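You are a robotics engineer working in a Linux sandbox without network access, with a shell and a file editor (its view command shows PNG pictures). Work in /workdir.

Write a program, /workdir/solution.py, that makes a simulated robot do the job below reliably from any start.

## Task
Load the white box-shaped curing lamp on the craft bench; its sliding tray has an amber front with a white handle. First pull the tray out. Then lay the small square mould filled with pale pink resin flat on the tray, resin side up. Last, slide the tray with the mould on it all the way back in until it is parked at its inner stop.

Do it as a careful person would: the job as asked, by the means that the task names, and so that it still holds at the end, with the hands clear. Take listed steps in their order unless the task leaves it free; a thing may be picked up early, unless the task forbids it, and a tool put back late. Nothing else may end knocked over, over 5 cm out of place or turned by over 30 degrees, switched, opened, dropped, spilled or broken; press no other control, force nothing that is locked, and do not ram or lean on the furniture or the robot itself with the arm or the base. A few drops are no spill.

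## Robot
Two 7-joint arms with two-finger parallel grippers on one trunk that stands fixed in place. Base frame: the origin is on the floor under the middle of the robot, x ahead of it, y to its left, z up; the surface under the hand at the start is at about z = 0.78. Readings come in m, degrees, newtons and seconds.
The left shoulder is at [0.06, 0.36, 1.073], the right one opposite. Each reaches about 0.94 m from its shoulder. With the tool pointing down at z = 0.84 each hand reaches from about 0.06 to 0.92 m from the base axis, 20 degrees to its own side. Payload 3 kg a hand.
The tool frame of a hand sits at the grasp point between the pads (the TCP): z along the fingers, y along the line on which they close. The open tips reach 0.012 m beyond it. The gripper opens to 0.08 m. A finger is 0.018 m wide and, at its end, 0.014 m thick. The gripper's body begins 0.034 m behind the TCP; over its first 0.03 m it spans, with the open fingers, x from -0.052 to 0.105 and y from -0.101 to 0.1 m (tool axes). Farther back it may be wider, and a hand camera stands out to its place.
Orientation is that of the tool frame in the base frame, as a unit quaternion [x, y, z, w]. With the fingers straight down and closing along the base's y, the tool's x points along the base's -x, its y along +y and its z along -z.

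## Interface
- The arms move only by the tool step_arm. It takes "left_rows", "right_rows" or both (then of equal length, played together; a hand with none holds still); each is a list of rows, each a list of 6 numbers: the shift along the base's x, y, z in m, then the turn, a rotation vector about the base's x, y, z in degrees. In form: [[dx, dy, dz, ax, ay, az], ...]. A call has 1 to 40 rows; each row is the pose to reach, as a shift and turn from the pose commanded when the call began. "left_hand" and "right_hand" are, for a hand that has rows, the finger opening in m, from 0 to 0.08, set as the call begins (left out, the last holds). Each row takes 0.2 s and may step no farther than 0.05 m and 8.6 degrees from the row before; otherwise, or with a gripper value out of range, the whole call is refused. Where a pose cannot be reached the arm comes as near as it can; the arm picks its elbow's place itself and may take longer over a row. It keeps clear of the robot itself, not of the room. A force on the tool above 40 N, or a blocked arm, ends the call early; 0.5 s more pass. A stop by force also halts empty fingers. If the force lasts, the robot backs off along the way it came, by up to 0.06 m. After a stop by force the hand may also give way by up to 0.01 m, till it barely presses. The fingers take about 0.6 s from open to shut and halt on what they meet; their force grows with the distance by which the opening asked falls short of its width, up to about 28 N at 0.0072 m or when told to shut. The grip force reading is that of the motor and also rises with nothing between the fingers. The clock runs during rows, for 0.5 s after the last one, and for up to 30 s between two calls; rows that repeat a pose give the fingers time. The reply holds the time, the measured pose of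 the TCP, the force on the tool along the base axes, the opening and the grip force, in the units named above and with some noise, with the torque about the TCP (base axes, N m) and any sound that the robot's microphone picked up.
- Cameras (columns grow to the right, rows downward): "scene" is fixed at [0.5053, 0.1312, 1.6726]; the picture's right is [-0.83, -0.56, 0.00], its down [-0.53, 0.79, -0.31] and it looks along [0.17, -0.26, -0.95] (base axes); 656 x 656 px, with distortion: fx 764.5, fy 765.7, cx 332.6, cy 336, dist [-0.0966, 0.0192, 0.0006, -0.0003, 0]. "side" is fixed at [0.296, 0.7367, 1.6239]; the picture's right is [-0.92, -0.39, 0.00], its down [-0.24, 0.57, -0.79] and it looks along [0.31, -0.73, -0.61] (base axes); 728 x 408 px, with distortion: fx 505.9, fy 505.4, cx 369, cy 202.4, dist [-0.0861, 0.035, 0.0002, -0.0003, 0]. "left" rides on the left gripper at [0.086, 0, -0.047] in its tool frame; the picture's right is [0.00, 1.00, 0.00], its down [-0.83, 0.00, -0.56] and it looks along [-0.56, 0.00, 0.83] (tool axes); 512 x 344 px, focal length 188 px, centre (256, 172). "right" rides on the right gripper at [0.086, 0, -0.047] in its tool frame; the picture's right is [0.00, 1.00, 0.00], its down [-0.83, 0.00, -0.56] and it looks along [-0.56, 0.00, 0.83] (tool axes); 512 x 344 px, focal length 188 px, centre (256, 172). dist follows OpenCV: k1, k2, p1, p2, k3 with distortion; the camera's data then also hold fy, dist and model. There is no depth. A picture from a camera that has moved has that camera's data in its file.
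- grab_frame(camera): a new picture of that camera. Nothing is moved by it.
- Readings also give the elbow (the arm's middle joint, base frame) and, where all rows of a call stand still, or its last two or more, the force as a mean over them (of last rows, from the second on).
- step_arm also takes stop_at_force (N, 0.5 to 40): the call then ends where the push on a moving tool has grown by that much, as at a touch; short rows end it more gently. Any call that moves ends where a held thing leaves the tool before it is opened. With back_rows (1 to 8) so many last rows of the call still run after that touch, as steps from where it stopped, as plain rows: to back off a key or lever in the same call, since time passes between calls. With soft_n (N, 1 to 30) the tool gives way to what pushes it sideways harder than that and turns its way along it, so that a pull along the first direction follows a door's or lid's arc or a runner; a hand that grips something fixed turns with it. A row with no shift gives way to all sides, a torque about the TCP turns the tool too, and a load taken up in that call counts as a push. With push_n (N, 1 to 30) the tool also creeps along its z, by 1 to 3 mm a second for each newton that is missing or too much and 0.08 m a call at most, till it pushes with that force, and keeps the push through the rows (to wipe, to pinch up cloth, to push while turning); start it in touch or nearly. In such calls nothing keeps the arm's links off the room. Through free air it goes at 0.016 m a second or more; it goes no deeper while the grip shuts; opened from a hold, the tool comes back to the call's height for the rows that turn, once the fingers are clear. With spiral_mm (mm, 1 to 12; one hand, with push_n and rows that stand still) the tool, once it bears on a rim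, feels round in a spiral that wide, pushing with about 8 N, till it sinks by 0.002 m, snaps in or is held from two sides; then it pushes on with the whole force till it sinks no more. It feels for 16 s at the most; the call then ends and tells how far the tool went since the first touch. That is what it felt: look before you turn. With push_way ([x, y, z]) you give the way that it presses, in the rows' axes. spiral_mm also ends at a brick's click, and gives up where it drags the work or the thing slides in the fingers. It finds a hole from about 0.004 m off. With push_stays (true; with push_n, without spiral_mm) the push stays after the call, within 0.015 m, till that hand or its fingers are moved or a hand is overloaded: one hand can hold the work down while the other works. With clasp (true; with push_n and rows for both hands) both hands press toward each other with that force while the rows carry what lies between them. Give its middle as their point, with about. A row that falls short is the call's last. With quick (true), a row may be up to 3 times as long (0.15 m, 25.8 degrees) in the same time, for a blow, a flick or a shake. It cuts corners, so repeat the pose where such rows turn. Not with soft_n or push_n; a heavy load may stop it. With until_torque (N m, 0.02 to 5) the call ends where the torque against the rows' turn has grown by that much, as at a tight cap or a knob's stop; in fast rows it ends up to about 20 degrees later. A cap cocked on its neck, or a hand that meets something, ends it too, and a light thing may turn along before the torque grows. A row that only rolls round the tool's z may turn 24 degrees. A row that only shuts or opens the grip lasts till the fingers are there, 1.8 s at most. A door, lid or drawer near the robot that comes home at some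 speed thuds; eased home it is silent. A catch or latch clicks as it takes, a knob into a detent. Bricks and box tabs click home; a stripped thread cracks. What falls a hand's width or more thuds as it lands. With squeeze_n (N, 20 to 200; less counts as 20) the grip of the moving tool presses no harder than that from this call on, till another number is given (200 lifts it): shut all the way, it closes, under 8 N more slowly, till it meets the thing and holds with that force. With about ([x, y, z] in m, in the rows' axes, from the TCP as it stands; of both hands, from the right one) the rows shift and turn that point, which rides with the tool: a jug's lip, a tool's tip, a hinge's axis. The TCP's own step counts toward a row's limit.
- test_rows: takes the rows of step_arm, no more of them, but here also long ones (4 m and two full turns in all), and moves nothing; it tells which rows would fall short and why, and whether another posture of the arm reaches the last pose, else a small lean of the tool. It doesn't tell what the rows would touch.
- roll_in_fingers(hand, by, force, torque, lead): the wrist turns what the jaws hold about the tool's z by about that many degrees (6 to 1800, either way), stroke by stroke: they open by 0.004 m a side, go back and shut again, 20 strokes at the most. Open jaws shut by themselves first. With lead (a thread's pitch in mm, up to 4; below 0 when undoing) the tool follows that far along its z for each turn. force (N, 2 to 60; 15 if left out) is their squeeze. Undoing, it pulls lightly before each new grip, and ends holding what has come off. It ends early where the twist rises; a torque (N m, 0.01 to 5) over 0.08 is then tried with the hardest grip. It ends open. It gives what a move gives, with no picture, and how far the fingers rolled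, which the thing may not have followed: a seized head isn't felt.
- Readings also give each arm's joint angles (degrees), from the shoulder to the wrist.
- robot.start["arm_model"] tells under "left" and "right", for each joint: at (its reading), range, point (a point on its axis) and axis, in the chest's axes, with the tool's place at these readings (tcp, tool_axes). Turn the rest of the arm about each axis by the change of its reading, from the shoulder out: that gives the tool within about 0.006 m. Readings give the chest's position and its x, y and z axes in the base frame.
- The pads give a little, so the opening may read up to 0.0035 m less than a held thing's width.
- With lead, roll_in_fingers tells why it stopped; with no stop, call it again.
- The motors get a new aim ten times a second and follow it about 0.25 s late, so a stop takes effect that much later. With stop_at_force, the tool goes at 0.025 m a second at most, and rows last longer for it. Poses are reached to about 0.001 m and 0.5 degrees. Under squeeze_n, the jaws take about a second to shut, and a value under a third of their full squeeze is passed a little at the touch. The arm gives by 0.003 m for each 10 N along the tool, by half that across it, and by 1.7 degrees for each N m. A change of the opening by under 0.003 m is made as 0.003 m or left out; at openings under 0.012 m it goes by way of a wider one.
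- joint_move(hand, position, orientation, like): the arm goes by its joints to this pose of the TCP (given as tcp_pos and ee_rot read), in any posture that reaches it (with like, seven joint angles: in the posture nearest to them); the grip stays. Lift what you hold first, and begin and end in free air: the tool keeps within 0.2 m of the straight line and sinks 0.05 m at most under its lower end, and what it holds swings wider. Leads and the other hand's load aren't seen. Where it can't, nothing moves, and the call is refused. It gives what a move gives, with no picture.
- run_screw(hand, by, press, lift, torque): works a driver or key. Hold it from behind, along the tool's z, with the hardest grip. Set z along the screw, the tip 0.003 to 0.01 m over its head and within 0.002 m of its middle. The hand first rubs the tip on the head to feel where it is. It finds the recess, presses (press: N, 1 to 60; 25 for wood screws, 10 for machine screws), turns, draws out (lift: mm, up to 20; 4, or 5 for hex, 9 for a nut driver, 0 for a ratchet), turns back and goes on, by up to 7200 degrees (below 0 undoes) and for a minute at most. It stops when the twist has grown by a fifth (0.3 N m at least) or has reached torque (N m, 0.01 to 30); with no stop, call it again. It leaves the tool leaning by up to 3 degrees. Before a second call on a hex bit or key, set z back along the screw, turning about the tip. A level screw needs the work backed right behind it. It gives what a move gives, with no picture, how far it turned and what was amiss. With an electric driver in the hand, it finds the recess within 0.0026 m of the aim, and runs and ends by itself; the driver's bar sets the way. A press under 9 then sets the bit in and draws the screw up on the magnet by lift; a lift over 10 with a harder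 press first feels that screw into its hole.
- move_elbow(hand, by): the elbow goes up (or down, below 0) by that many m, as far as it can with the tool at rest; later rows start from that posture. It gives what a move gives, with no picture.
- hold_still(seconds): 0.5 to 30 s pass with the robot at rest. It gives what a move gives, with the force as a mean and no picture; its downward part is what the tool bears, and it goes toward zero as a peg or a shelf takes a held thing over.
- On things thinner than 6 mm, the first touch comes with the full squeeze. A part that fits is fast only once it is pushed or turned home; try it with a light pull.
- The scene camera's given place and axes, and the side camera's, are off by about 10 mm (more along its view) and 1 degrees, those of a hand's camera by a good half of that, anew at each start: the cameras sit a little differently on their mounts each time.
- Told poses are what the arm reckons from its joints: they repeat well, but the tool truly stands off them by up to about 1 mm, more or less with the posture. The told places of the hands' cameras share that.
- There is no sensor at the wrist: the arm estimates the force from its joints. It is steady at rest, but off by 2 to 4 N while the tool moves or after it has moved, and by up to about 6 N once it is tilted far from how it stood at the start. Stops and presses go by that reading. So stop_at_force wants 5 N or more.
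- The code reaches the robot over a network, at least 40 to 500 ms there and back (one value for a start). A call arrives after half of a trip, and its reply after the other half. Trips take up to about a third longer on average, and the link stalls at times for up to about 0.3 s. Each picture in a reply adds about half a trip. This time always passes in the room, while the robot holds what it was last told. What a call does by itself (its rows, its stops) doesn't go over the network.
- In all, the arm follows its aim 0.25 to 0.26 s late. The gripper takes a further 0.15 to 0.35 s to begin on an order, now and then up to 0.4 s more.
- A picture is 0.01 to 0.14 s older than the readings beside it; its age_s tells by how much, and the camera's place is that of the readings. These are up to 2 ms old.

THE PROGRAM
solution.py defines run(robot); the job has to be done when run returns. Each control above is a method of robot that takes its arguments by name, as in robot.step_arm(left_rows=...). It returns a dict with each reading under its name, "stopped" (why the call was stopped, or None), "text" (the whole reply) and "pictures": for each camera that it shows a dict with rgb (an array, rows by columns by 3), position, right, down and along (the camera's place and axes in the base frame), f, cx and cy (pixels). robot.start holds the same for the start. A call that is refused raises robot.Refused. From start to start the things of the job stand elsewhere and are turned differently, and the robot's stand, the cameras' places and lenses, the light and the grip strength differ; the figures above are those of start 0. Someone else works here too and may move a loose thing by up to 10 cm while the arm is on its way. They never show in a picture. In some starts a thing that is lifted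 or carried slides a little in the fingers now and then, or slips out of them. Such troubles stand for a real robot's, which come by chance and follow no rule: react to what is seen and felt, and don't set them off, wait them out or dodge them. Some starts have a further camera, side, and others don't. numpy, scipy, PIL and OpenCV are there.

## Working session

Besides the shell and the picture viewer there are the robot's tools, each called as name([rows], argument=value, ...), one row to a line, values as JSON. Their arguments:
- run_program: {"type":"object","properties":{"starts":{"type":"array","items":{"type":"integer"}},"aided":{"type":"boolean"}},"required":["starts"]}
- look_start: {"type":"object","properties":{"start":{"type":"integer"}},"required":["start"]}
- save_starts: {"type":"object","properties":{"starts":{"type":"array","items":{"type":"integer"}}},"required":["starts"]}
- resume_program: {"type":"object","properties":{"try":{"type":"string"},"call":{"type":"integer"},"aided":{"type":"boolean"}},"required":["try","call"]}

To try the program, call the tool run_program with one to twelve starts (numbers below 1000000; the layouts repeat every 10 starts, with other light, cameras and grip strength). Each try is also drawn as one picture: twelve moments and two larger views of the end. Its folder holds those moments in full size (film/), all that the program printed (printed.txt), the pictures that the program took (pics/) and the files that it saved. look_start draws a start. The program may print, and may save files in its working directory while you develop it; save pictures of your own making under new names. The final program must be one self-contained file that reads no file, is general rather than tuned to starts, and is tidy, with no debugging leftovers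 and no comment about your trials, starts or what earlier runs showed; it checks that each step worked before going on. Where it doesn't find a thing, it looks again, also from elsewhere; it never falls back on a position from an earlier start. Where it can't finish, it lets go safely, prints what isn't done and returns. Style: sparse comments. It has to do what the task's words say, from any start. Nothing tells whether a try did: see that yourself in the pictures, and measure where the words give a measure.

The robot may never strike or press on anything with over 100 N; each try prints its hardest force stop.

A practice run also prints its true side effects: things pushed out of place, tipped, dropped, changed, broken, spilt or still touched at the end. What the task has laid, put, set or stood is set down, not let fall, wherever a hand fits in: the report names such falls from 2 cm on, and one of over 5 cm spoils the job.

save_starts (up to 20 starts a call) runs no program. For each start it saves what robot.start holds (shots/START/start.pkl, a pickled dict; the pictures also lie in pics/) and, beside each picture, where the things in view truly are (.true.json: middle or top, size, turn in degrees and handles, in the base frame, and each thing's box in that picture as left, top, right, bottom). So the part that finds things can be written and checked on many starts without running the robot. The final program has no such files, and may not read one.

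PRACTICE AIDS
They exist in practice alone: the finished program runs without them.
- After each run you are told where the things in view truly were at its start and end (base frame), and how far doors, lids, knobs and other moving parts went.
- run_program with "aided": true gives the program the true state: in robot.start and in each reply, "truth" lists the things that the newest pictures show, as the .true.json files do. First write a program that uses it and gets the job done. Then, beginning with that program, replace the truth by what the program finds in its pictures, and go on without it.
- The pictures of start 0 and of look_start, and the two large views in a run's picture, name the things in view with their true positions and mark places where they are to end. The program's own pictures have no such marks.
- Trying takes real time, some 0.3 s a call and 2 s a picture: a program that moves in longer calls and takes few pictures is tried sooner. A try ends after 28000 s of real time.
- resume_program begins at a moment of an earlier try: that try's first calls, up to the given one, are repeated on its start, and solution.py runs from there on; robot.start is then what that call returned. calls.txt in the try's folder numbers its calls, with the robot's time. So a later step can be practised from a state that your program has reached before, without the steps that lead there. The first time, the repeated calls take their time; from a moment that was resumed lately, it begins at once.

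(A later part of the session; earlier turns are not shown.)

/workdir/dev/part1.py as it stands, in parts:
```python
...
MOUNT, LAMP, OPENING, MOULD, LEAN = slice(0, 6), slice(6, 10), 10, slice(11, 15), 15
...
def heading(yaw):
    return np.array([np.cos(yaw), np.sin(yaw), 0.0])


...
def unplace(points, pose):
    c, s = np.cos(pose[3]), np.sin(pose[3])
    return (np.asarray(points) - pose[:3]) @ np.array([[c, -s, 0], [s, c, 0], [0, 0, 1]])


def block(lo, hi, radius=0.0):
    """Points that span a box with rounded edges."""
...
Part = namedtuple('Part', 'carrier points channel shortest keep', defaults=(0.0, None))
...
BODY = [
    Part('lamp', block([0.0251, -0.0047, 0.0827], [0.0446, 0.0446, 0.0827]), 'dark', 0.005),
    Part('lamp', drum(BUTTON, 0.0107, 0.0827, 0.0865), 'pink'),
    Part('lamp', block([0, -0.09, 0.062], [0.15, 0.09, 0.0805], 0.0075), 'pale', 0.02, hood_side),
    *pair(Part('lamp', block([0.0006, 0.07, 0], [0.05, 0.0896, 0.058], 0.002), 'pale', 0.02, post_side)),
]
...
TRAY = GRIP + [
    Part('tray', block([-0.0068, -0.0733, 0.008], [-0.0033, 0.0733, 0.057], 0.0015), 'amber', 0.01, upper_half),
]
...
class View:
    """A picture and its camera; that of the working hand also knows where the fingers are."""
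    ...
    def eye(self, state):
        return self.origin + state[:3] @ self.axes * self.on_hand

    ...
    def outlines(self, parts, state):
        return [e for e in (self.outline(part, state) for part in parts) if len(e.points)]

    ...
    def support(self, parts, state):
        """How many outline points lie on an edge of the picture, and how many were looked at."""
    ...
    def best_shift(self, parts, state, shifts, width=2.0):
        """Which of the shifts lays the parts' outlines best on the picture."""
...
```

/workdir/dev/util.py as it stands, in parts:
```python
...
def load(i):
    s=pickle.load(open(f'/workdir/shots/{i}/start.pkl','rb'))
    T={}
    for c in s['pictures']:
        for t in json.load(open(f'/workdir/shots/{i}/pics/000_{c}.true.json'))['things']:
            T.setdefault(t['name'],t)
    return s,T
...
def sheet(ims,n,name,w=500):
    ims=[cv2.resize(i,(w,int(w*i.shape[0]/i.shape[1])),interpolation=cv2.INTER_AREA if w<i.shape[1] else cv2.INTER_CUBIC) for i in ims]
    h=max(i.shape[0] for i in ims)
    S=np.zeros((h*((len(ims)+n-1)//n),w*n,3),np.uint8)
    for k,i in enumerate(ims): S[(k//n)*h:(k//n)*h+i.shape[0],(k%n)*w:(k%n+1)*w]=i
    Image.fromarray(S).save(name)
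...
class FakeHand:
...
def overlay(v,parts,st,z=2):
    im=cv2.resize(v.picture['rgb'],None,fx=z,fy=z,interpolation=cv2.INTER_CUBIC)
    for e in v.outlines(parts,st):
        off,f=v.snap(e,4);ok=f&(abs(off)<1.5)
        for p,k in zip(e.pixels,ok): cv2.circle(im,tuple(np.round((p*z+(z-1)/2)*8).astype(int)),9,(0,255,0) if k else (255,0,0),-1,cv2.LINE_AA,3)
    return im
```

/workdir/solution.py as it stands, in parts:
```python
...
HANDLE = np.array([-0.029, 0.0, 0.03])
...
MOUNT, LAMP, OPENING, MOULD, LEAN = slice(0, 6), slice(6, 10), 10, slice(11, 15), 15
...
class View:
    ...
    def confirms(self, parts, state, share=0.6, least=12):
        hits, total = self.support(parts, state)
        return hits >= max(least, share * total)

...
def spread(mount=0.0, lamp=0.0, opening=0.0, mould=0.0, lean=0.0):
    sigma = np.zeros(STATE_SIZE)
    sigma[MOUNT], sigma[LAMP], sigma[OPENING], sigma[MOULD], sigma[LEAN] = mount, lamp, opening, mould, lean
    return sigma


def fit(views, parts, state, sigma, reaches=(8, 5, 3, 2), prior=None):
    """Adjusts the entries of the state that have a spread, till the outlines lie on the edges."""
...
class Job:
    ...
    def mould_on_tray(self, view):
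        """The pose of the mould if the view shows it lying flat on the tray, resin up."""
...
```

run_program(starts=[3,5,8,12], aided=true)

```text
start 3: the program ran to its end; ended at 134 s after 110 calls; force stops 0; side effects: none; picture: runs/011_start3/film.png
truly, at the start (base frame, m): curing tray middle [0.894, -0.05, 0.797], slid to 0.0 (shut 0.0, open 0.115); filled resin mould middle [0.46, -0.019, 0.785], turned 148.0 degrees; curing tray bed top [0.915, -0.05, 0.789], turned -90.0 degrees; heart bead board middle [0.652, 0.175, 0.783], turned -76.0 degrees; label roll middle [0.688, 0.268, 0.805], turned -90.0 degrees; fish bead board middle [0.672, 0.075, 0.783], turned -109.0 degrees; label roll middle [0.638, 0.32, 0.805], turned -90.0 degrees; heat press heat dial middle [0.782, 0.176, 0.838], turned to 0.0 degrees (shut 0.0, open 180.0); rubber stamp middle [0.645, -0.36, 0.812], turned -112.0 degrees; brooch middle [0.642, -0.27, 0.785], turned -90.0 degrees; heat press switch middle [0.774, 0.315, 0.83], turned to -0.0 degrees (shut 0.0, open 20.0); spent label roll middle [0.648, 0.388, 0.805], turned -90.0 degrees; ink pad middle [0.73, -0.38, 0.787], turned -81.0 degrees; bangle middle [0.69, -0.2, 0.786], turned -90.0 degrees; order card middle [0.69, -0.5, 0.78], turned -90.0 degrees; ultrasonic cleaner start button middle [0.814, -0.328, 0.828], slid to -0.0 (shut 0.0, open 0.002)
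truly, at the end (base frame, m): curing tray middle [0.892, -0.05, 0.797], slid to 0.0 (shut 0.0, open 0.115); filled resin mould middle [0.925, -0.05, 0.794], turned 180.0 degrees; curing tray bed top [0.913, -0.05, 0.789], turned -91.0 degrees; fish bead board middle [0.672, 0.075, 0.783], turned -109.0 degrees; uv lamp start button middle [0.892, -0.095, 0.865], slid to -0.0 (shut 0.0, open 0.002); bangle middle [0.69, -0.2, 0.786], turned -90.0 degrees; heat press heat dial middle [0.782, 0.176, 0.838], turned to 0.0 degrees (shut 0.0, open 180.0); heart bead board middle [0.652, 0.175, 0.783], turned -76.0 degrees; brooch middle [0.642, -0.27, 0.785], turned -90.0 degrees; uv lamp middle [0.933, -0.05, 0.822], turned -91.0 degrees; spent label roll middle [0.648, 0.388, 0.805], turned -90.0 degrees; label roll middle [0.638, 0.32, 0.805], turned -90.0 degrees; ultrasonic cleaner start button middle [0.814, -0.328, 0.828], slid to -0.0 (shut 0.0, open 0.002); ultrasonic cleaner lid middle [0.894, -0.3, 0.869], turned to -0.0 degrees (shut 0.0, open 100.0); label roll middle [0.688, 0.268, 0.805], turned -90.0 degrees; rubber stamp middle [0.645, -0.36, 0.812], turned -112.0 degrees
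truly, parts that move: curing tray slides from 0 (shut) to 115 (open) mm: 0 at the start, 0 to 113.7 on the way, 0 at the end; heat press heat dial turns from 0 (shut) to 180 (open) degrees: 0 at the start, 0 to 0 on the way, 0 at the end; heat press switch turns from 0 (shut) to 20 (open) degrees: -0 at the start, -0 to -0 on the way, -0 at the end; ultrasonic cleaner start button slides from 0 (shut) to 2 (open) mm: -0 at the start, -0 to -0 on the way, -0 at the end; press lever turns from 0 (shut) to 32 (open) degrees: -0 at the start, -0 to -0 on the way, -0 at the end; calculator clear key slides from 0 (shut) to 2 (open) mm: -0 at the start, -0 to -0 on the way, -0 at the end; ultrasonic cleaner lid turns from 0 (shut) to 100 (open) degrees: -0 at the start, -0 to -0 on the way, -0 at the end; uv lamp start button slides from 0 (shut) to 2 (open) mm: -0 at the start, -0 to -0 on the way, -0 at the end
Setback: the mould is not where it was
Done.

start 5: the program ran to its end; ended at 113 s after 94 calls; force stops 0; side effects: none; picture: runs/011_start5/film.png
truly, at the start (base frame, m): curing tray middle [0.894, -0.05, 0.797], slid to 0.0 (shut 0.0, open 0.115); filled resin mould middle [0.605, -0.101, 0.785], turned 58.0 degrees; curing tray bed top [0.915, -0.05, 0.789], turned -90.0 degrees; brooch middle [0.642, -0.27, 0.785], turned -90.0 degrees; rubber stamp middle [0.645, -0.36, 0.812], turned -112.0 degrees; bangle middle [0.69, -0.2, 0.786], turned -90.0 degrees; label roll middle [0.638, 0.32, 0.805], turned -90.0 degrees; label roll middle [0.688, 0.268, 0.805], turned -90.0 degrees; ink pad middle [0.73, -0.38, 0.787], turned -81.0 degrees; heat press switch middle [0.774, 0.315, 0.83], turned to -0.0 degrees (shut 0.0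, open 20.0); spent label roll middle [0.648, 0.388, 0.805], turned -90.0 degrees; heat press heat dial middle [0.782, 0.176, 0.838], turned to 0.0 degrees (shut 0.0, open 180.0); heart bead board middle [0.652, 0.175, 0.783], turned -76.0 degrees; ultrasonic cleaner start button middle [0.814, -0.328, 0.828], slid to -0.0 (shut 0.0, open 0.002); order card middle [0.69, -0.5, 0.78], turned -90.0 degrees; fish bead board middle [0.672, 0.075, 0.783], turned -109.0 degrees
truly, at the end (base frame, m): curing tray middle [0.891, -0.051, 0.797], slid to 0.0 (shut 0.0, open 0.115); filled resin mould middle [0.953, -0.041, 0.794], turned 89.0 degrees; curing tray bed top [0.912, -0.051, 0.789], turned -91.0 degrees; fish bead board middle [0.672, 0.075, 0.783], turned -109.0 degrees; uv lamp start button middle [0.892, -0.096, 0.865], slid to -0.0 (shut 0.0, open 0.002); bangle middle [0.69, -0.2, 0.786], turned -90.0 degrees; heat press heat dial middle [0.782, 0.176, 0.838], turned to 0.0 degrees (shut 0.0, open 180.0); brooch middle [0.642, -0.27, 0.785], turned -90.0 degrees; heart bead board middle [0.652, 0.175, 0.783], turned -76.0 degrees; uv lamp middle [0.932, -0.052, 0.822], turned -91.0 degrees; spent label roll middle [0.648, 0.388, 0.805], turned -90.0 degrees; ultrasonic cleaner start button middle [0.814, -0.328, 0.828], slid to -0.0 (shut 0.0, open 0.002); label roll middle [0.638, 0.32, 0.805], turned -90.0 degrees; ultrasonic cleaner lid middle [0.894, -0.3, 0.869], turned to -0.0 degrees (shut 0.0, open 100.0); rubber stamp middle [0.645, -0.36, 0.812], turned -112.0 degrees; label roll middle [0.688, 0.268, 0.805], turned -90.0 degrees
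truly, parts that move: curing tray slides from 0 (shut) to 115 (open) mm: 0 at the start, 0 to 113.2 on the way, 0 at the end; heat press switch turns from 0 (shut) to 20 (open) degrees: -0 at the start, -0 to -0 on the way, -0 at the end; heat press heat dial turns from 0 (shut) to 180 (open) degrees: 0 at the start, 0 to 0 on the way, 0 at the end; ultrasonic cleaner start button slides from 0 (shut) to 2 (open) mm: -0 at the start, -0 to -0 on the way, -0 at the end; ultrasonic cleaner lid turns from 0 (shut) to 100 (open) degrees: -0 at the start, -0 to -0 on the way, -0 at the end; press lever turns from 0 (shut) to 32 (open) degrees: -0 at the start, -0 to -0 on the way, -0 at the end; uv lamp start button slides from 0 (shut) to 2 (open) mm: -0 at the start, -0 to -0 on the way, -0 at the end
Setback: the handle slipped from the fingers
Done.

start 8: the program ran to its end; ended at 112 s after 96 calls; force stops 0; side effects: none; picture: runs/011_start8/film.png
truly, at the start (base frame, m): curing tray middle [0.944, -0.05, 0.797], slid to 0.0 (shut 0.0, open 0.115); filled resin mould middle [0.554, -0.043, 0.785], turned -21.0 degrees; heart bead board middle [0.702, 0.175, 0.783], turned -76.0 degrees; rubber stamp middle [0.695, -0.36, 0.812], turned -112.0 degrees; fish bead board middle [0.722, 0.075, 0.783], turned -109.0 degrees; brooch middle [0.692, -0.27, 0.785], turned -90.0 degrees; label roll middle [0.688, 0.32, 0.805], turned -90.0 degrees; label roll middle [0.738, 0.268, 0.805], turned -90.0 degrees; heat press heat dial middle [0.832, 0.176, 0.838], turned to 0.0 degrees (shut 0.0, open 180.0); bangle middle [0.74, -0.2, 0.786], turned -90.0 degrees; spent label roll middle [0.698, 0.388, 0.805], turned -90.0 degrees; ink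 pad middle [0.78, -0.38, 0.787], turned -81.0 degrees; heat press switch middle [0.824, 0.315, 0.83], turned to -0.0 degrees (shut 0.0, open 20.0); order card middle [0.74, -0.5, 0.78], turned -90.0 degrees; ultrasonic cleaner start button middle [0.864, -0.328, 0.828], slid to -0.0 (shut 0.0, open 0.002)
truly, at the end (base frame, m): curing tray middle [0.948, -0.05, 0.797], slid to 0.0 (shut 0.0, open 0.115); filled resin mould middle [0.982, -0.052, 0.794], turned -1.0 degrees; fish bead board middle [0.722, 0.075, 0.783], turned -109.0 degrees; bangle middle [0.74, -0.2, 0.786], turned -90.0 degrees; uv lamp start button middle [0.948, -0.095, 0.865], slid to -0.0 (shut 0.0, open 0.002); heat press heat dial middle [0.832, 0.176, 0.838], turned to 0.0 degrees (shut 0.0, open 180.0); brooch middle [0.692, -0.27, 0.785], turned -90.0 degrees; heart bead board middle [0.702, 0.175, 0.783], turned -76.0 degrees; uv lamp middle [0.989, -0.051, 0.822], turned -91.0 degrees; ultrasonic cleaner start button middle [0.864, -0.328, 0.828], slid to -0.0 (shut 0.0, open 0.002); ultrasonic cleaner lid middle [0.944, -0.3, 0.869], turned to -0.0 degrees (shut 0.0, open 100.0); rubber stamp middle [0.695, -0.36, 0.812], turned -112.0 degrees; label roll middle [0.738, 0.268, 0.805], turned -90.0 degrees; ultrasonic cleaner middle [0.94, -0.3, 0.823], turned -90.0 degrees; spent label roll middle [0.698, 0.388, 0.805], turned -90.0 degrees; label roll middle [0.688, 0.32, 0.805], turned -90.0 degrees
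truly, parts that move: curing tray slides from 0 (shut) to 115 (open) mm: 0 at the start, 0 to 114.7 on the way, 0 at the end; heat press heat dial turns from 0 (shut) to 180 (open) degrees: 0 at the start, 0 to 0 on the way, 0 at the end; heat press switch turns from 0 (shut) to 20 (open) degrees: -0 at the start, -0 to -0 on the way, -0 at the end; ultrasonic cleaner start button slides from 0 (shut) to 2 (open) mm: -0 at the start, -0 to -0 on the way, -0 at the end; press lever turns from 0 (shut) to 32 (open) degrees: -0 at the start, -0 to -0 on the way, -0 at the end; ultrasonic cleaner lid turns from 0 (shut) to 100 (open) degrees: -0 at the start, -0 to -0 on the way, -0 at the end; uv lamp start button slides from 0 (shut) to 2 (open) mm: -0 at the start, -0 to -0 on the way, -0 at the end
Done.

start 12: the program ran to its end; ended at 112 s after 95 calls; force stops 0; side effects: none; picture: runs/011_start12/film.png
truly, at the start (base frame, m): curing tray middle [0.894, 0.0, 0.797], slid to 0.0 (shut 0.0, open 0.115); filled resin mould middle [0.58, -0.082, 0.785], turned -47.0 degrees; rubber stamp middle [0.645, -0.31, 0.812], turned -112.0 degrees; brooch middle [0.642, -0.22, 0.785], turned -90.0 degrees; ink pad middle [0.73, -0.33, 0.787], turned -81.0 degrees; heart bead board middle [0.652, 0.225, 0.783], turned -76.0 degrees; order card middle [0.69, -0.45, 0.78], turned -90.0 degrees; fish bead board middle [0.672, 0.125, 0.783], turned -109.0 degrees; ultrasonic cleaner start button middle [0.814, -0.278, 0.828], slid to -0.0 (shut 0.0, open 0.002); label roll middle [0.688, 0.318, 0.805], turned -90.0 degrees; label roll middle [0.638, 0.37, 0.805], turned -90.0 degrees; bangle middle [0.69, -0.15, 0.786], turned -90.0 degrees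; heat press heat dial middle [0.782, 0.226, 0.838], turned to 0.0 degrees (shut 0.0, open 180.0); calculator clear key middle [0.639, -0.567, 0.798], slid to -0.0 (shut 0.0, open 0.002); calculator one key middle [0.666, -0.567, 0.798], slid to -0.0 (shut 0.0, open 0.002); calculator four key middle [0.693, -0.567, 0.798], slid to -0.0 (shut 0.0, open 0.002)
truly, at the end (base frame, m): curing tray middle [0.893, 0.0, 0.797], slid to 0.0 (shut 0.0, open 0.115); filled resin mould middle [0.926, -0.001, 0.794], turned -1.0 degrees; fish bead board middle [0.672, 0.125, 0.783], turned -109.0 degrees; bangle middle [0.69, -0.15, 0.786], turned -90.0 degrees; uv lamp start button middle [0.893, -0.045, 0.865], slid to -0.0 (shut 0.0, open 0.002); heat press heat dial middle [0.782, 0.226, 0.838], turned to 0.0 degrees (shut 0.0, open 180.0); heart bead board middle [0.652, 0.225, 0.783], turned -76.0 degrees; brooch middle [0.642, -0.22, 0.785], turned -90.0 degrees; uv lamp middle [0.934, -0.001, 0.822], turned -91.0 degrees; label roll middle [0.638, 0.37, 0.805], turned -90.0 degrees; spent label roll middle [0.648, 0.438, 0.805], turned -90.0 degrees; ultrasonic cleaner start button middle [0.814, -0.278, 0.828], slid to -0.0 (shut 0.0, open 0.002); ultrasonic cleaner lid middle [0.894, -0.25, 0.869], turned to -0.0 degrees (shut 0.0, open 100.0); label roll middle [0.688, 0.318, 0.805], turned -90.0 degrees; rubber stamp middle [0.645, -0.31, 0.812], turned -112.0 degrees; ultrasonic cleaner middle [0.89, -0.25, 0.823], turned -90.0 degrees
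truly, parts that move: curing tray slides from 0 (shut) to 115 (open) mm: 0 at the start, 0 to 114 on the way, 0 at the end; ultrasonic cleaner start button slides from 0 (shut) to 2 (open) mm: -0 at the start, -0 to -0 on the way, -0 at the end; heat press heat dial turns from 0 (shut) to 180 (open) degrees: 0 at the start, 0 to 0 on the way, 0 at the end; calculator clear key slides from 0 (shut) to 2 (open) mm: -0 at the start, -0 to -0 on the way, -0 at the end; calculator one key slides from 0 (shut) to 2 (open) mm: -0 at the start, -0 to -0 on the way, -0 at the end; calculator four key slides from 0 (shut) to 2 (open) mm: -0 at the start, -0 to -0 on the way, -0 at the end; ultrasonic cleaner lid turns from 0 (shut) to 100 (open) degrees: -0 at the start, -0 to -0 on the way, -0 at the end; calculator seven key slides from 0 (shut) to 2 (open) mm: -0 at the start, -0 to -0 on the way, -0 at the end
Done.
```

```bash
cd /workdir; grep -v "test" runs/011_start5/log.txt | sed -E 's/mount.*//; s/ L\[.*\] -9[0-9].0//' | awk '/find_mould/{f=1} f' | cut -c1-190 | head -70; grep -h heard runs/011*/log.txt | cut -c1-30,150-
```

```text
50.6 find_mould [0.5585, -0.0957, 0.9513] F [0.0, 1.6, 0.0] g 0.0799 M[0.605, -0.101, 0.785] 58.0 t0 T0.1132 [0.715, -0.049, 0.81] t0 
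  shot 13 find_mould right
  > measure_mould (array([ 0.6059, -0.1004,  0.781 , -0.562 ]), True)
  > plan_grasp Grasp(tilt=20, yaw=np.float64(-0.5620256545992038), lead=0.0050000000000000044)
52.6 pick_mould [0.5683, -0.0771, 0.8677] F [0.3, 0.6, -0.6] g 0.0799 M[0.605, -0.101, 0.785] 58.0 t0 T0.1132 [0.715, -0.049, 0.81] t0 
  shot 14 pick_mould right
  > measure_mould (array([ 0.6056, -0.1007,  0.781 , -0.554 ]), True)
54.6 pick_mould [0.6092, -0.1038, 0.8277] F [0.5, 1.1, -0.7] g 0.0799 M[0.605, -0.101, 0.785] 58.0 t0 T0.1132 [0.715, -0.049, 0.81] t0 
  shot 15 pick_mould right
  > measure_mould (array([ 0.6055, -0.1006,  0.781 , -0.5472]), True)
56.2 pick_mould [0.6095, -0.103, 0.8115] F [-1.0, 0.9, -1.2] g 0.068 M[0.605, -0.101, 0.785] 58.0 t0 T0.1132 [0.715, -0.049, 0.81] t0 
58.4 lower_to [0.6093, -0.1037, 0.797] F [-0.1, 0.8, 1.5] g 0.068 M[0.605, -0.101, 0.785] 58.0 t0 T0.1132 [0.715, -0.049, 0.81] t0 
60.6 grip [0.6094, -0.1037, 0.797] F [-0.1, 0.8, 1.4] g 0.0469 M[0.605, -0.102, 0.786] 58.0 t0 T0.1132 [0.715, -0.049, 0.81] t0 
61.8 rise_to [0.6095, -0.103, 0.8169] F [0.2, 0.6, -0.1] g 0.0469 M[0.605, -0.101, 0.805] 58.0 t0 T0.1132 [0.715, -0.049, 0.81] t0 
63.4 carry [0.6606, -0.0475, 0.8168] F [-0.6, -0.1, -0.7] g 0.0469 M[0.655, -0.048, 0.805] 89.0 t0 T0.1132 [0.715, -0.049, 0.81] t0 
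  shot 16 lay_mould right
66.8 carry [0.8174, -0.0505, 0.8198] F [0.2, 0.3, 0.4] g 0.0469 M[0.812, -0.051, 0.808] 89.0 t0 T0.1132 [0.715, -0.049, 0.81] t0 
69.0 lower_to [0.8165, -0.0491, 0.8063] F [-0.3, 0.0, 2.5] g 0.0469 M[0.811, -0.05, 0.795] 89.0 t0 T0.1132 [0.715, -0.049, 0.81] t0 
71.4 grip [0.8164, -0.0491, 0.8063] F [0.5, 0.3, 0.3] g 0.0677 M[0.811, -0.05, 0.794] 89.0 t0 T0.1132 [0.715, -0.049, 0.81] t0 
72.8 let_go [0.8156, -0.0501, 0.8648] F [-0.7, 2.5, -0.2] g 0.0677 M[0.811, -0.05, 0.794] 89.0 t0 T0.1132 [0.715, -0.049, 0.81] t0 
73.8 rise_to [0.8166, -0.0495, 0.8806] F [1.4, 1.8, -1.3] g 0.0677 M[0.811, -0.05, 0.794] 89.0 t0 T0.1132 [0.715, -0.049, 0.81] t0 
75.4 survey_lamp [0.7125, -0.0485, 0.9413] F [1.9, 1.5, 0.2] g 0.0799 M[0.811, -0.05, 0.794] 89.0 t0 T0.1132 [0.715, -0.049, 0.81] t0 
  shot 17 survey_lamp right
  > survey_lamp  H [ 0.7169 -0.0478  0.811 ] yaw -0.79 open 112.0 
77.1 hover_at_handle [0.6873, -0.0477, 0.8508] F [2.1, 2.0, -0.3] g 0.0799 M[0.811, -0.05, 0.794] 89.0 t0 T0.1132 [0.715, -0.049, 0.81] t0 
  shot 18 hover_at_handle right
  > hover_at_handle  H [ 0.7154 -0.0482  0.811 ] yaw -0.62 open 113.3 
  > measure_mould (array([ 0.8113, -0.049 ,  0.79  , -0.0107]), True)
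  > mould_on_tray [ 0.8113 -0.049   0.79   -0.0107]
78.9 slide_tray [0.7189, -0.0482, 0.8151] F [1.8, 1.7, 0.0] g 0.0799 M[0.84, -0.04, 0.794] 90.0 t0 T0.1132 [0.715, -0.049, 0.81] t0 
81.1 grip [0.7188, -0.0486, 0.8149] F [2.3, 2.5, 0.4] g 0.0591 M[0.84, -0.04, 0.794] 90.0 t0 T0.1132 [0.715, -0.049, 0.81] t0 
82.5 stroke [0.7191, -0.0486, 0.8154] F [-0.4, -0.3, 3.8] g 0.0591 M[0.84, -0.04, 0.794] 90.0 t0 T0.1132 [0.715, -0.049, 0.81] t0 
84.3 stroke [0.7326, -0.0485, 0.815] F [-3.6, 0.0, 5.8] g 0.0591 M[0.853, -0.04, 0.794] 89.0 t0 T0.0997 [0.728, -0.049, 0.809] t0 
  shot 19 follow_lamp right
  > follow_lamp [-0.5  0.6] H [ 0.729  -0.0482  0.811 ] yaw -0.74 open 100.1 
86.3 stroke [0.7482, -0.0485, 0.8148] F [-2.5, -0.4, 7.9] g 0.0591 M[0.869, -0.04, 0.795] 89.0 t1 T0.0841 [0.744, -0.049, 0.809] t1 
  shot 20 follow_lamp right
  > follow_lamp [0.3 0.6] H [ 0.7444 -0.0482  0.811 ] yaw -0.74 open 84.5 
88.3 stroke [0.7638, -0.0489, 0.8154] F [-4.0, -2.3, 8.8] g 0.0591 M[0.884, -0.04, 0.795] 89.0 t0 T0.0688 [0.759, -0.049, 0.81] t0 
  shot 21 follow_lamp right
  > follow_lamp [0.2 0.3] H [ 0.7597 -0.0485  0.811 ] yaw -0.77 open 68.9 
90.3 stroke [0.7783, -0.0489, 0.8155] F [-2.2, -2.5, 9.2] g 0.0591 M[0.899, -0.04, 0.794] 89.0 t0 T0.0542 [0.774, -0.05, 0.81] t0 
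  shot 22 follow_lamp right
  > follow_lamp [-0.9  1.1] H [ 0.774  -0.0511  0.811 ] yaw -0.37 open 55.6 
92.3 stroke [0.7937, -0.0489, 0.8154] F [-2.9, -2.2, 11.5] g 0.0591 M[0.914, -0.041, 0.794] 89.0 t0 T0.0389 [0.789, -0.05, 0.81] t0 
  shot 23 follow_lamp right
  > follow_lamp [0.2 1.4] H [ 0.7891 -0.0516  0.811 ] yaw -0.46 open 40.2 
94.3 stroke [0.8089, -0.0493, 0.8156] F [-3.1, -0.5, 12.0] g 0.0591 M[0.929, -0.041, 0.794] 89.0 t0 T0.0239 [0.805, -0.05, 0.81] t0 
  shot 24 follow_lamp right
  > follow_lamp [1.4 0. ] H [ 0.8035 -0.0524  0.811 ] yaw -0.86 open 24.4 
96.1 stroke [0.8246, -0.0494, 0.8155] F [-2.2, -2.9, 11.9] g 0.0591 M[0.945, -0.041, 0.794] 89.0 t0 T0.0083 [0.82, -0.05, 0.81] t0 
  shot 25 follow_lamp right
  > follow_lamp [-1.1  0. ] H [ 0.8189 -0.0531  0.811 ] yaw -0.85 open 10.2 
97.5 stroke [0.8301, -0.0497, 0.8155] F [-3.3, -1.3, 12.6] g 0.0591 M[0.951, -0.041, 0.794] 89.0 t0 T0.0026 [0.826, -0.05, 0.81] t0 
  shot 26 follow_lamp right
  > follow_lamp [-0.5  0. ] H [ 0.826  -0.0544  0.811 ] yaw -0.25 open 3.5 
100.1 stroke [0.8327, -0.0496, 0.8155] F [-6.9, -1.8, 11.6] g 0.0591 M[0.953, -0.041, 0.794] 89.0 t0 T-0.0 [0.828, -0.05, 0.81] t0 
  shot 27 follow_lamp right
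  TROUBLE follow_lamp the handle slipped from the fingers
102.7 grip [0.8327, -0.0497, 0.8155] F [0.7, 2.4, 0.8] g 0.0799 M[0.953, -0.041, 0.794] 89.0 t0 T0.0 [0.828, -0.05, 0.81] t0 
103.9 let_go [0.8039, -0.0497, 0.848] F [1.3, 1.8, -1.4] g 0.0799 M[0.953, -0.041, 0.794] 89.0 t0 T0.0 [0.828, -0.05, 0.81] t0 
104.9 rise_to [0.804, -0.0496, 0.8801] F [0.3, 1.4, -0.2] g 0.0799 M[0.953, -0.041, 0.794] 89.0 t0 T0.0 [0.828, -0.05, 0.81] t0 
106.9 survey_lamp [0.7141, -0.0536, 0.9421] F [1.3, 1.2, 0.9] g 0.0799 M[0.953, -0.041, 0.794] 89.0 t0 T0.0 [0.828, -0.05, 0.81] t0 
  shot 28 survey_lamp right
  > survey_lamp  H [ 0.8297 -0.0493  0.811 ] yaw -0.69 open -0.2 
108.7 hover_at_handle [0.7989, -0.0486, 0.8504] F [2.6, 2.1, -0.3] g 0.0799 M[0.953, -0.041, 0.794] 89.0 t0 T0.0 [0.828, -0.05, 0.81] t0 
  shot 29 hover_at_handle right
  > hover_at_handle  H [ 0.8288 -0.0497  0.811 ] yaw -0.82 open 0.5 
110.6 grip [0.7993, -0.0492, 0.8506] F [1.5, 2.5, -0.3] g 0.0799 M[0.953, -0.041, 0.794] 89.0 t0 T0.0 [0.828, -0.05, 0.81] t0 
111.8 rise_to [0.7995, -0.0489, 0.9012] F [0.2, 2.4, -1.5] g 0.0799 M[0.953, -0.041, 0.794] 89.0 t0 T0.0 [0.828, -0.05, 0.81] t0 
97.7 stroke [0.8848, -0.0505, 90.0 t0  heard: thud
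```

```bash
cd /workdir; python3 - <<'E'
import sys; sys.path.insert(0,'dev')
from util import *
from part1 import *
S=pickle.load(open('runs/011_start5/shots.pkl','rb'))
ims=[]
for i in (19,21,22,24,26,27):
    s=S[i]; v=View(s['pic'],FakeHand(s['state'])); st=S[i+1]['est'].copy()
    if i==27: st[10]=0
    ims.append(overlay(v,BODY+TRAY,st)); print(i,v.support(BODY,st),v.support(TRAY,st),st[:6])
sheet(ims,2,'/tmp/a.png',900)
E
```

```text
19 (16, 16) (37, 70) [ 0.0073 -0.0044  0.0143  0.0038  0.0011 -0.0033]
21 (35, 35) (53, 72) [ 0.0073 -0.0044  0.0143  0.0038  0.0011 -0.0033]
22 (28, 34) (9, 73) [ 0.0073 -0.0044  0.0143  0.0038  0.0011 -0.0033]
24 (0, 0) (37, 73) [ 0.0073 -0.0044  0.0143  0.0038  0.0011 -0.0033]
26 (37, 91) (19, 20) [ 0.0073 -0.0044  0.0143  0.0038  0.0011 -0.0033]
27 (32, 85) (0, 0) [ 0.0073 -0.0044  0.0143  0.0038  0.0011 -0.0033]
```

View /tmp/a.png

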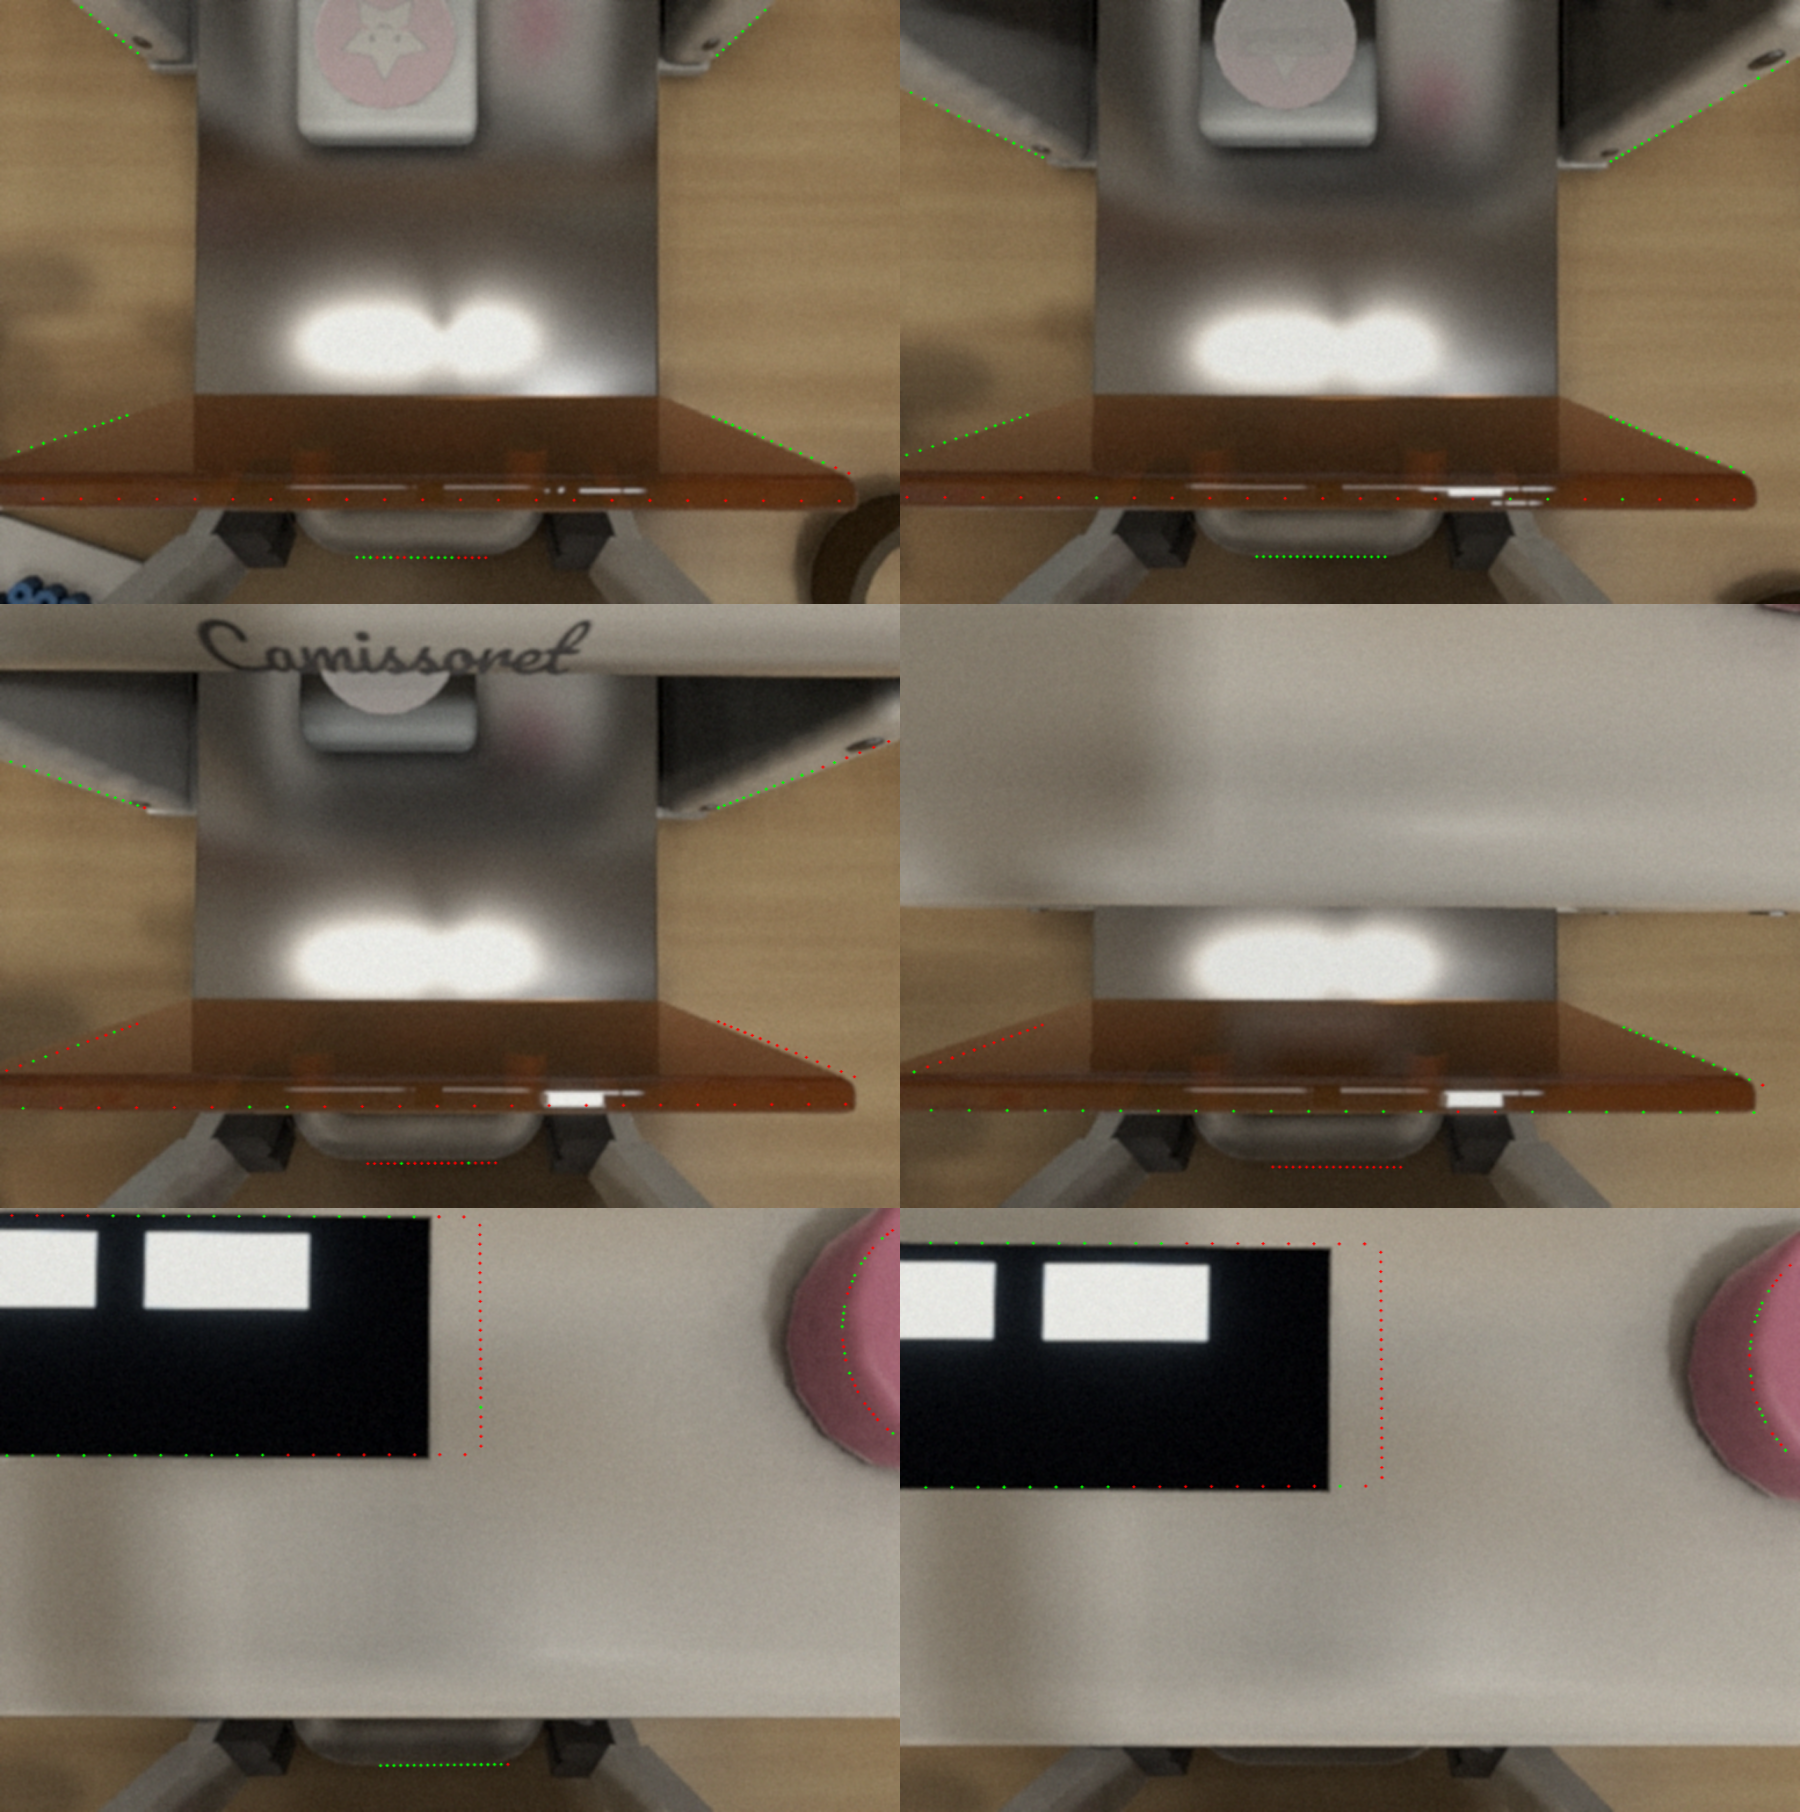

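```bash
cd /workdir; cat > dev/t5.py <<'E'
import sys,glob; sys.path.insert(0,'dev')
from util import *
from part1 import *
def front(p): return p[:,0]<0.009
for name,pts in (('sharp',np.r_[block([0,-0.04,0.062],[0.04,0.04,0.0827],0.0075),[[0,0.04,0.062],[0,-0.04,0.062]]]),('round',block([0,-0.04,0.062],[0.04,0.04,0.0827],0.0075))):
    H=Part('lamp',pts,'pale',0.05,front); R=[]
    for d in sorted(glob.glob('runs/008_start2[1-79]')+glob.glob('runs/01[01]_*')):
        S=pickle.load(open(d+'/shots.pkl','rb'))
        for s in S:
            if s['tag']!='follow_lamp': continue
            v=View(s['pic'],FakeHand(s['state'])); st=np.r_[s['est'][:15],0]; L=s['truth']['uv lamp']; T=s['truth']['curing tray']
            st[6]=L['centre'][0]-0.075; st[7]=L['centre'][1]; st[9]=np.radians(L['yaw']+90); st[10]=T['now']
            if not v.outlines([H],st): continue
            sh=np.arange(-0.008,0.008,0.0001); k=v.best_shift([H],st,sh[:,None]*heading(st[9]))
            s2=st.copy(); s2[6]+=sh[k]; h,n=v.support([H],s2)
            R.append((unplace(v.eye(st),st[LAMP])[0],sh[k],h/max(n,1)))
    R=np.array(R); print(name)
    for a in np.arange(-0.06,0.03,0.01):
        m=(R[:,0]>=a)&(R[:,0]<a+0.01)
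        if m.any(): print('  cam x %.2f n %d  med %.1f  range %.1f %.1f  support %.2f min %.2f'%(a,m.sum(),*1000*np.percentile(R[m,1],[50,0,100]),R[m,2].mean(),R[m,2].min()))
E
python3 dev/t5.py
```

```text
sharp
  cam x -0.06 n 7  med 3.6  range -8.0 7.4  support 0.27 min 0.00
  cam x -0.05 n 6  med 6.4  range -6.1 7.9  support 0.44 min 0.29
  cam x -0.04 n 22  med 6.0  range 4.1 7.7  support 0.52 min 0.33
  cam x -0.03 n 11  med 5.1  range -6.2 7.5  support 0.58 min 0.25
  cam x -0.02 n 7  med 3.8  range 2.6 4.7  support 0.80 min 0.50
  cam x -0.01 n 21  med 2.0  range -8.0 2.8  support 0.80 min 0.00
  cam x 0.00 n 18  med -2.5  range -8.0 -0.0  support 0.92 min 0.29
  cam x 0.01 n 15  med 1.5  range -1.1 2.6  support 0.98 min 0.83
  cam x 0.02 n 8  med 2.4  range 1.4 3.1  support 0.97 min 0.88
round
  cam x -0.06 n 5  med 1.6  range -8.0 4.2  support 0.37 min 0.00
  cam x -0.05 n 5  med 2.6  range 2.3 2.9  support 0.60 min 0.46
  cam x -0.04 n 22  med 2.6  range 1.3 5.2  support 0.58 min 0.29
  cam x -0.03 n 11  med 1.9  range -8.0 4.0  support 0.65 min 0.08
  cam x -0.02 n 7  med 1.2  range -6.3 2.0  support 0.78 min 0.38
  cam x -0.01 n 21  med 1.0  range -8.0 1.8  support 0.84 min 0.46
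  cam x 0.00 n 18  med -2.5  range -8.0 -0.0  support 0.92 min 0.29
  cam x 0.01 n 15  med 1.5  range -1.1 2.6  support 0.98 min 0.83
  cam x 0.02 n 8  med 2.4  range 1.4 3.1  support 0.97 min 0.88
```

```bash
cd /workdir; cat > dev/t6.py <<'E'
import sys,glob; sys.path.insert(0,'dev'); sys.path.insert(0,'.')
from util import *
from solution import *
class Rb:
    start={f'{s}_{k}':v for s in('left','right') for k,v in (('tcp_pos',[0,0,0]),('ee_rot',[0,0,0,1]),('finger_gap',0.08))}
for d in sorted(glob.glob('runs/00[78]_start2[0-79]')+glob.glob('runs/01[01]_*')):
    S=pickle.load(open(d+'/shots.pkl','rb')); out=[]; mo=[]
    for i,s in enumerate(S):
        if s['tag']!='follow_lamp': continue
        if S[i-1]['tag']!='follow_lamp':
            base=np.r_[s['est'][:15],0]; L0=np.array(s['truth']['uv lamp']['centre']); way=1 if base[10]<0.05 else -1
        hand=FakeHand(s['state']); v=View(s['pic'],hand); T=s['truth']['curing tray']; L=np.array(s['truth']['uv lamp']['centre'])
        errs=[]
        for fake in (0,0.007,0.014):
            st=base.copy(); st[6]+=way*fake; inward=heading(st[9])
            st[10]=HANDLE[0]+0.004-unplace(hand.pos,st[LAMP])[0]
            if v.support(BODY,st)[1]<16: errs.append('  - '); continue
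            drags=way*np.arange(-0.003,0.018,0.0005)
            st[6:9]-=drags[v.best_shift(BODY,st,-drags[:,None]*inward)]*inward
            st=fit([v],BODY,st,spread(lamp=[0.002,0.002,0,0.005]),(8,5,3))
            st[10]=HANDLE[0]+0.004-unplace(hand.pos,st[LAMP])[0]
            errs.append('%4.1f'%(1000*(st[10]-T['now']))+('' if v.confirms(BODY,st,0.3,8) else '!'))
            if fake==0 and way<0 and T['now']>0.07:
                j=Job(Rb); j.state=st; p=j.mould_on_tray(v); M=s['truth']['filled resin mould']['centre']
                mo.append('%d:%s'%(1000*T['now'],'None' if p is None else '%.0f'%(1000*np.hypot(*(p[:2]-M[:2])))))
        e=[x for x in errs]
        out.append('%d:%s'%(1000*T['now'],e[0].strip() if all(x.strip()!='-' and '!' not in x and abs(float(x)-float(e[0]))<1 for x in e) else '/'.join(x.strip() for x in e)))
    print(d[5:],' '.join(out),'  MOULD',' '.join(mo))
E
python3 dev/t6.py
```

```text
007_start20 13:2.1 42:0.8 73:0.7 103:1.2/1.2/- 109:0.9/-/- 114:-/-/- 101:0.2 71:0.4 40:0.0 10:0.3 4:0.2 0:0.3   MOULD 101:0 71:1
007_start23 13:-0.6 43:-0.6 73:-0.5 103:-0.0 108:-0.2 112:0.1/0.1/- 98:0.2 68:-0.1 39:-0.3 8:-0.5 3:-0.5 0:-0.5   MOULD 98:1
008_start21 15:0.0 44:-0.6 74:-0.2 104:0.1 109:-0.1/-0.1/- 113:-0.1/-/- 99:0.1 68:0.2 39:0.3 9:0.1 4:-0.2 0:-0.1   MOULD 99:2
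008_start22 13:0.5 44:-0.0 73:0.2 103:0.5 109:0.6 114:0.6/0.6/- 99:-0.3 70:-0.2 40:-0.4 11:-0.5 4:-0.2 0:-0.2   MOULD 99:1 70:1
008_start24 13:0.4 44:0.3 73:0.3 103:0.6/0.6/- 110:0.6/-/- 113:0.2/-/- 99:0.5 69:0.2 40:0.2 9:0.5 3:0.7 0:0.5   MOULD 99:2
008_start25 13:1.1 43:0.2 74:-0.0 103:0.6/0.6/- 110:0.2/-/- 113:-/-/- 100:1.0 70:0.7 39:0.4 10:0.2 3:0.1 0:-0.1   MOULD 100:0 70:None
008_start26 13:0.6 43:-0.2 73:0.5 102:0.7 108:0.5/0.5/- 114:0.3/-/- 101:0.6 70:0.1 41:-0.3 10:0.0 4:0.0 0:0.3   MOULD 101:1 70:1
008_start27 14:0.6 43:-0.3 73:-0.0 102:0.4 109:0.3 114:0.6 100:0.5 70:0.0 40:-0.5 10:-0.0 3:-0.2 0:-0.1   MOULD 100:1 70:2
008_start29 13:-0.1 41:-0.0 71:-0.1 99:0.4 109:0.2/-/- 114:-/-/- 101:-0.4 71:-0.6 41:-0.7 12:-1.3 3:-1.5 0:-1.0   MOULD 101:0 71:1
010_start28 12:1.1 27:1.2 41:1.2 56:0.9 71:1.3 85:1.2 100:1.5/-/- 108:-/-/- 113:-/-/- 100:0.5 85:0.5 71:0.1 55:-0.1 39:-0.0 25:0.2 10:0.2 3:0.2 0:0.2 0:-0.3 0:0.0/0.0/-7.4 0:-0.3/-0.3/-7.8   MOULD 100:3 85:2 71:2
010_start29 12:0.6 26:0.5 42:0.3 56:0.1 70:0.2 86:0.6 100:0.3/-/- 108:-/-/- 112:-/-/- 98:-0.1 83:-0.3 68:-0.6 53:-0.6 38:-0.7 23:-0.1 8:-0.1 3:-0.2 0:-0.3   MOULD 98:1 83:1
011_start12 12:0.9 27:1.0 42:0.9 56:0.8 72:1.0 87:1.0 101:1.3/-/- 108:-/-/- 113:-/-/- 99:-0.3 84:-0.0 69:-0.9 54:-0.5 39:-0.4 24:0.0 9:-0.1 3:-0.1 0:0.0   MOULD 99:1 84:1
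011_start3 12:1.0 27:1.0 42:0.8 57:0.9 71:0.9 85:1.4 100:1.4/1.4/- 108:1.6/-/- 113:-/-/- 100:0.1 85:0.0 70:-0.1 55:-0.3 40:-0.1 24:-0.1 10:0.0 3:0.0 0:0.1   MOULD 100:0 85:0 70:1
011_start5 12:-0.6 27:-0.9 43:-0.4 57:-0.6 71:-0.1 86:0.0/0.0/- 101:-/-/- 108:-/-/- 112:-/-/- 99:0.7 84:0.3 68:-0.1 54:0.5 38:0.0 23:-/-0.0!/-0.1! 8:0.2 2:0.7 0:0.5   MOULD 99:2 84:1
011_start8 13:0.8 28:0.1 43:0.1 59:0.1 73:0.1 88:0.3/0.3/- 102:-/-/- 109:-/-/- 113:-/-/- 99:0.3 84:0.1 69:0.2 54:-0.1 39:0.2 23:-0.3/-0.3/-17.9! 8:0.8 2:0.9 0:1.2 0:0.3   MOULD 99:1 84:1
```

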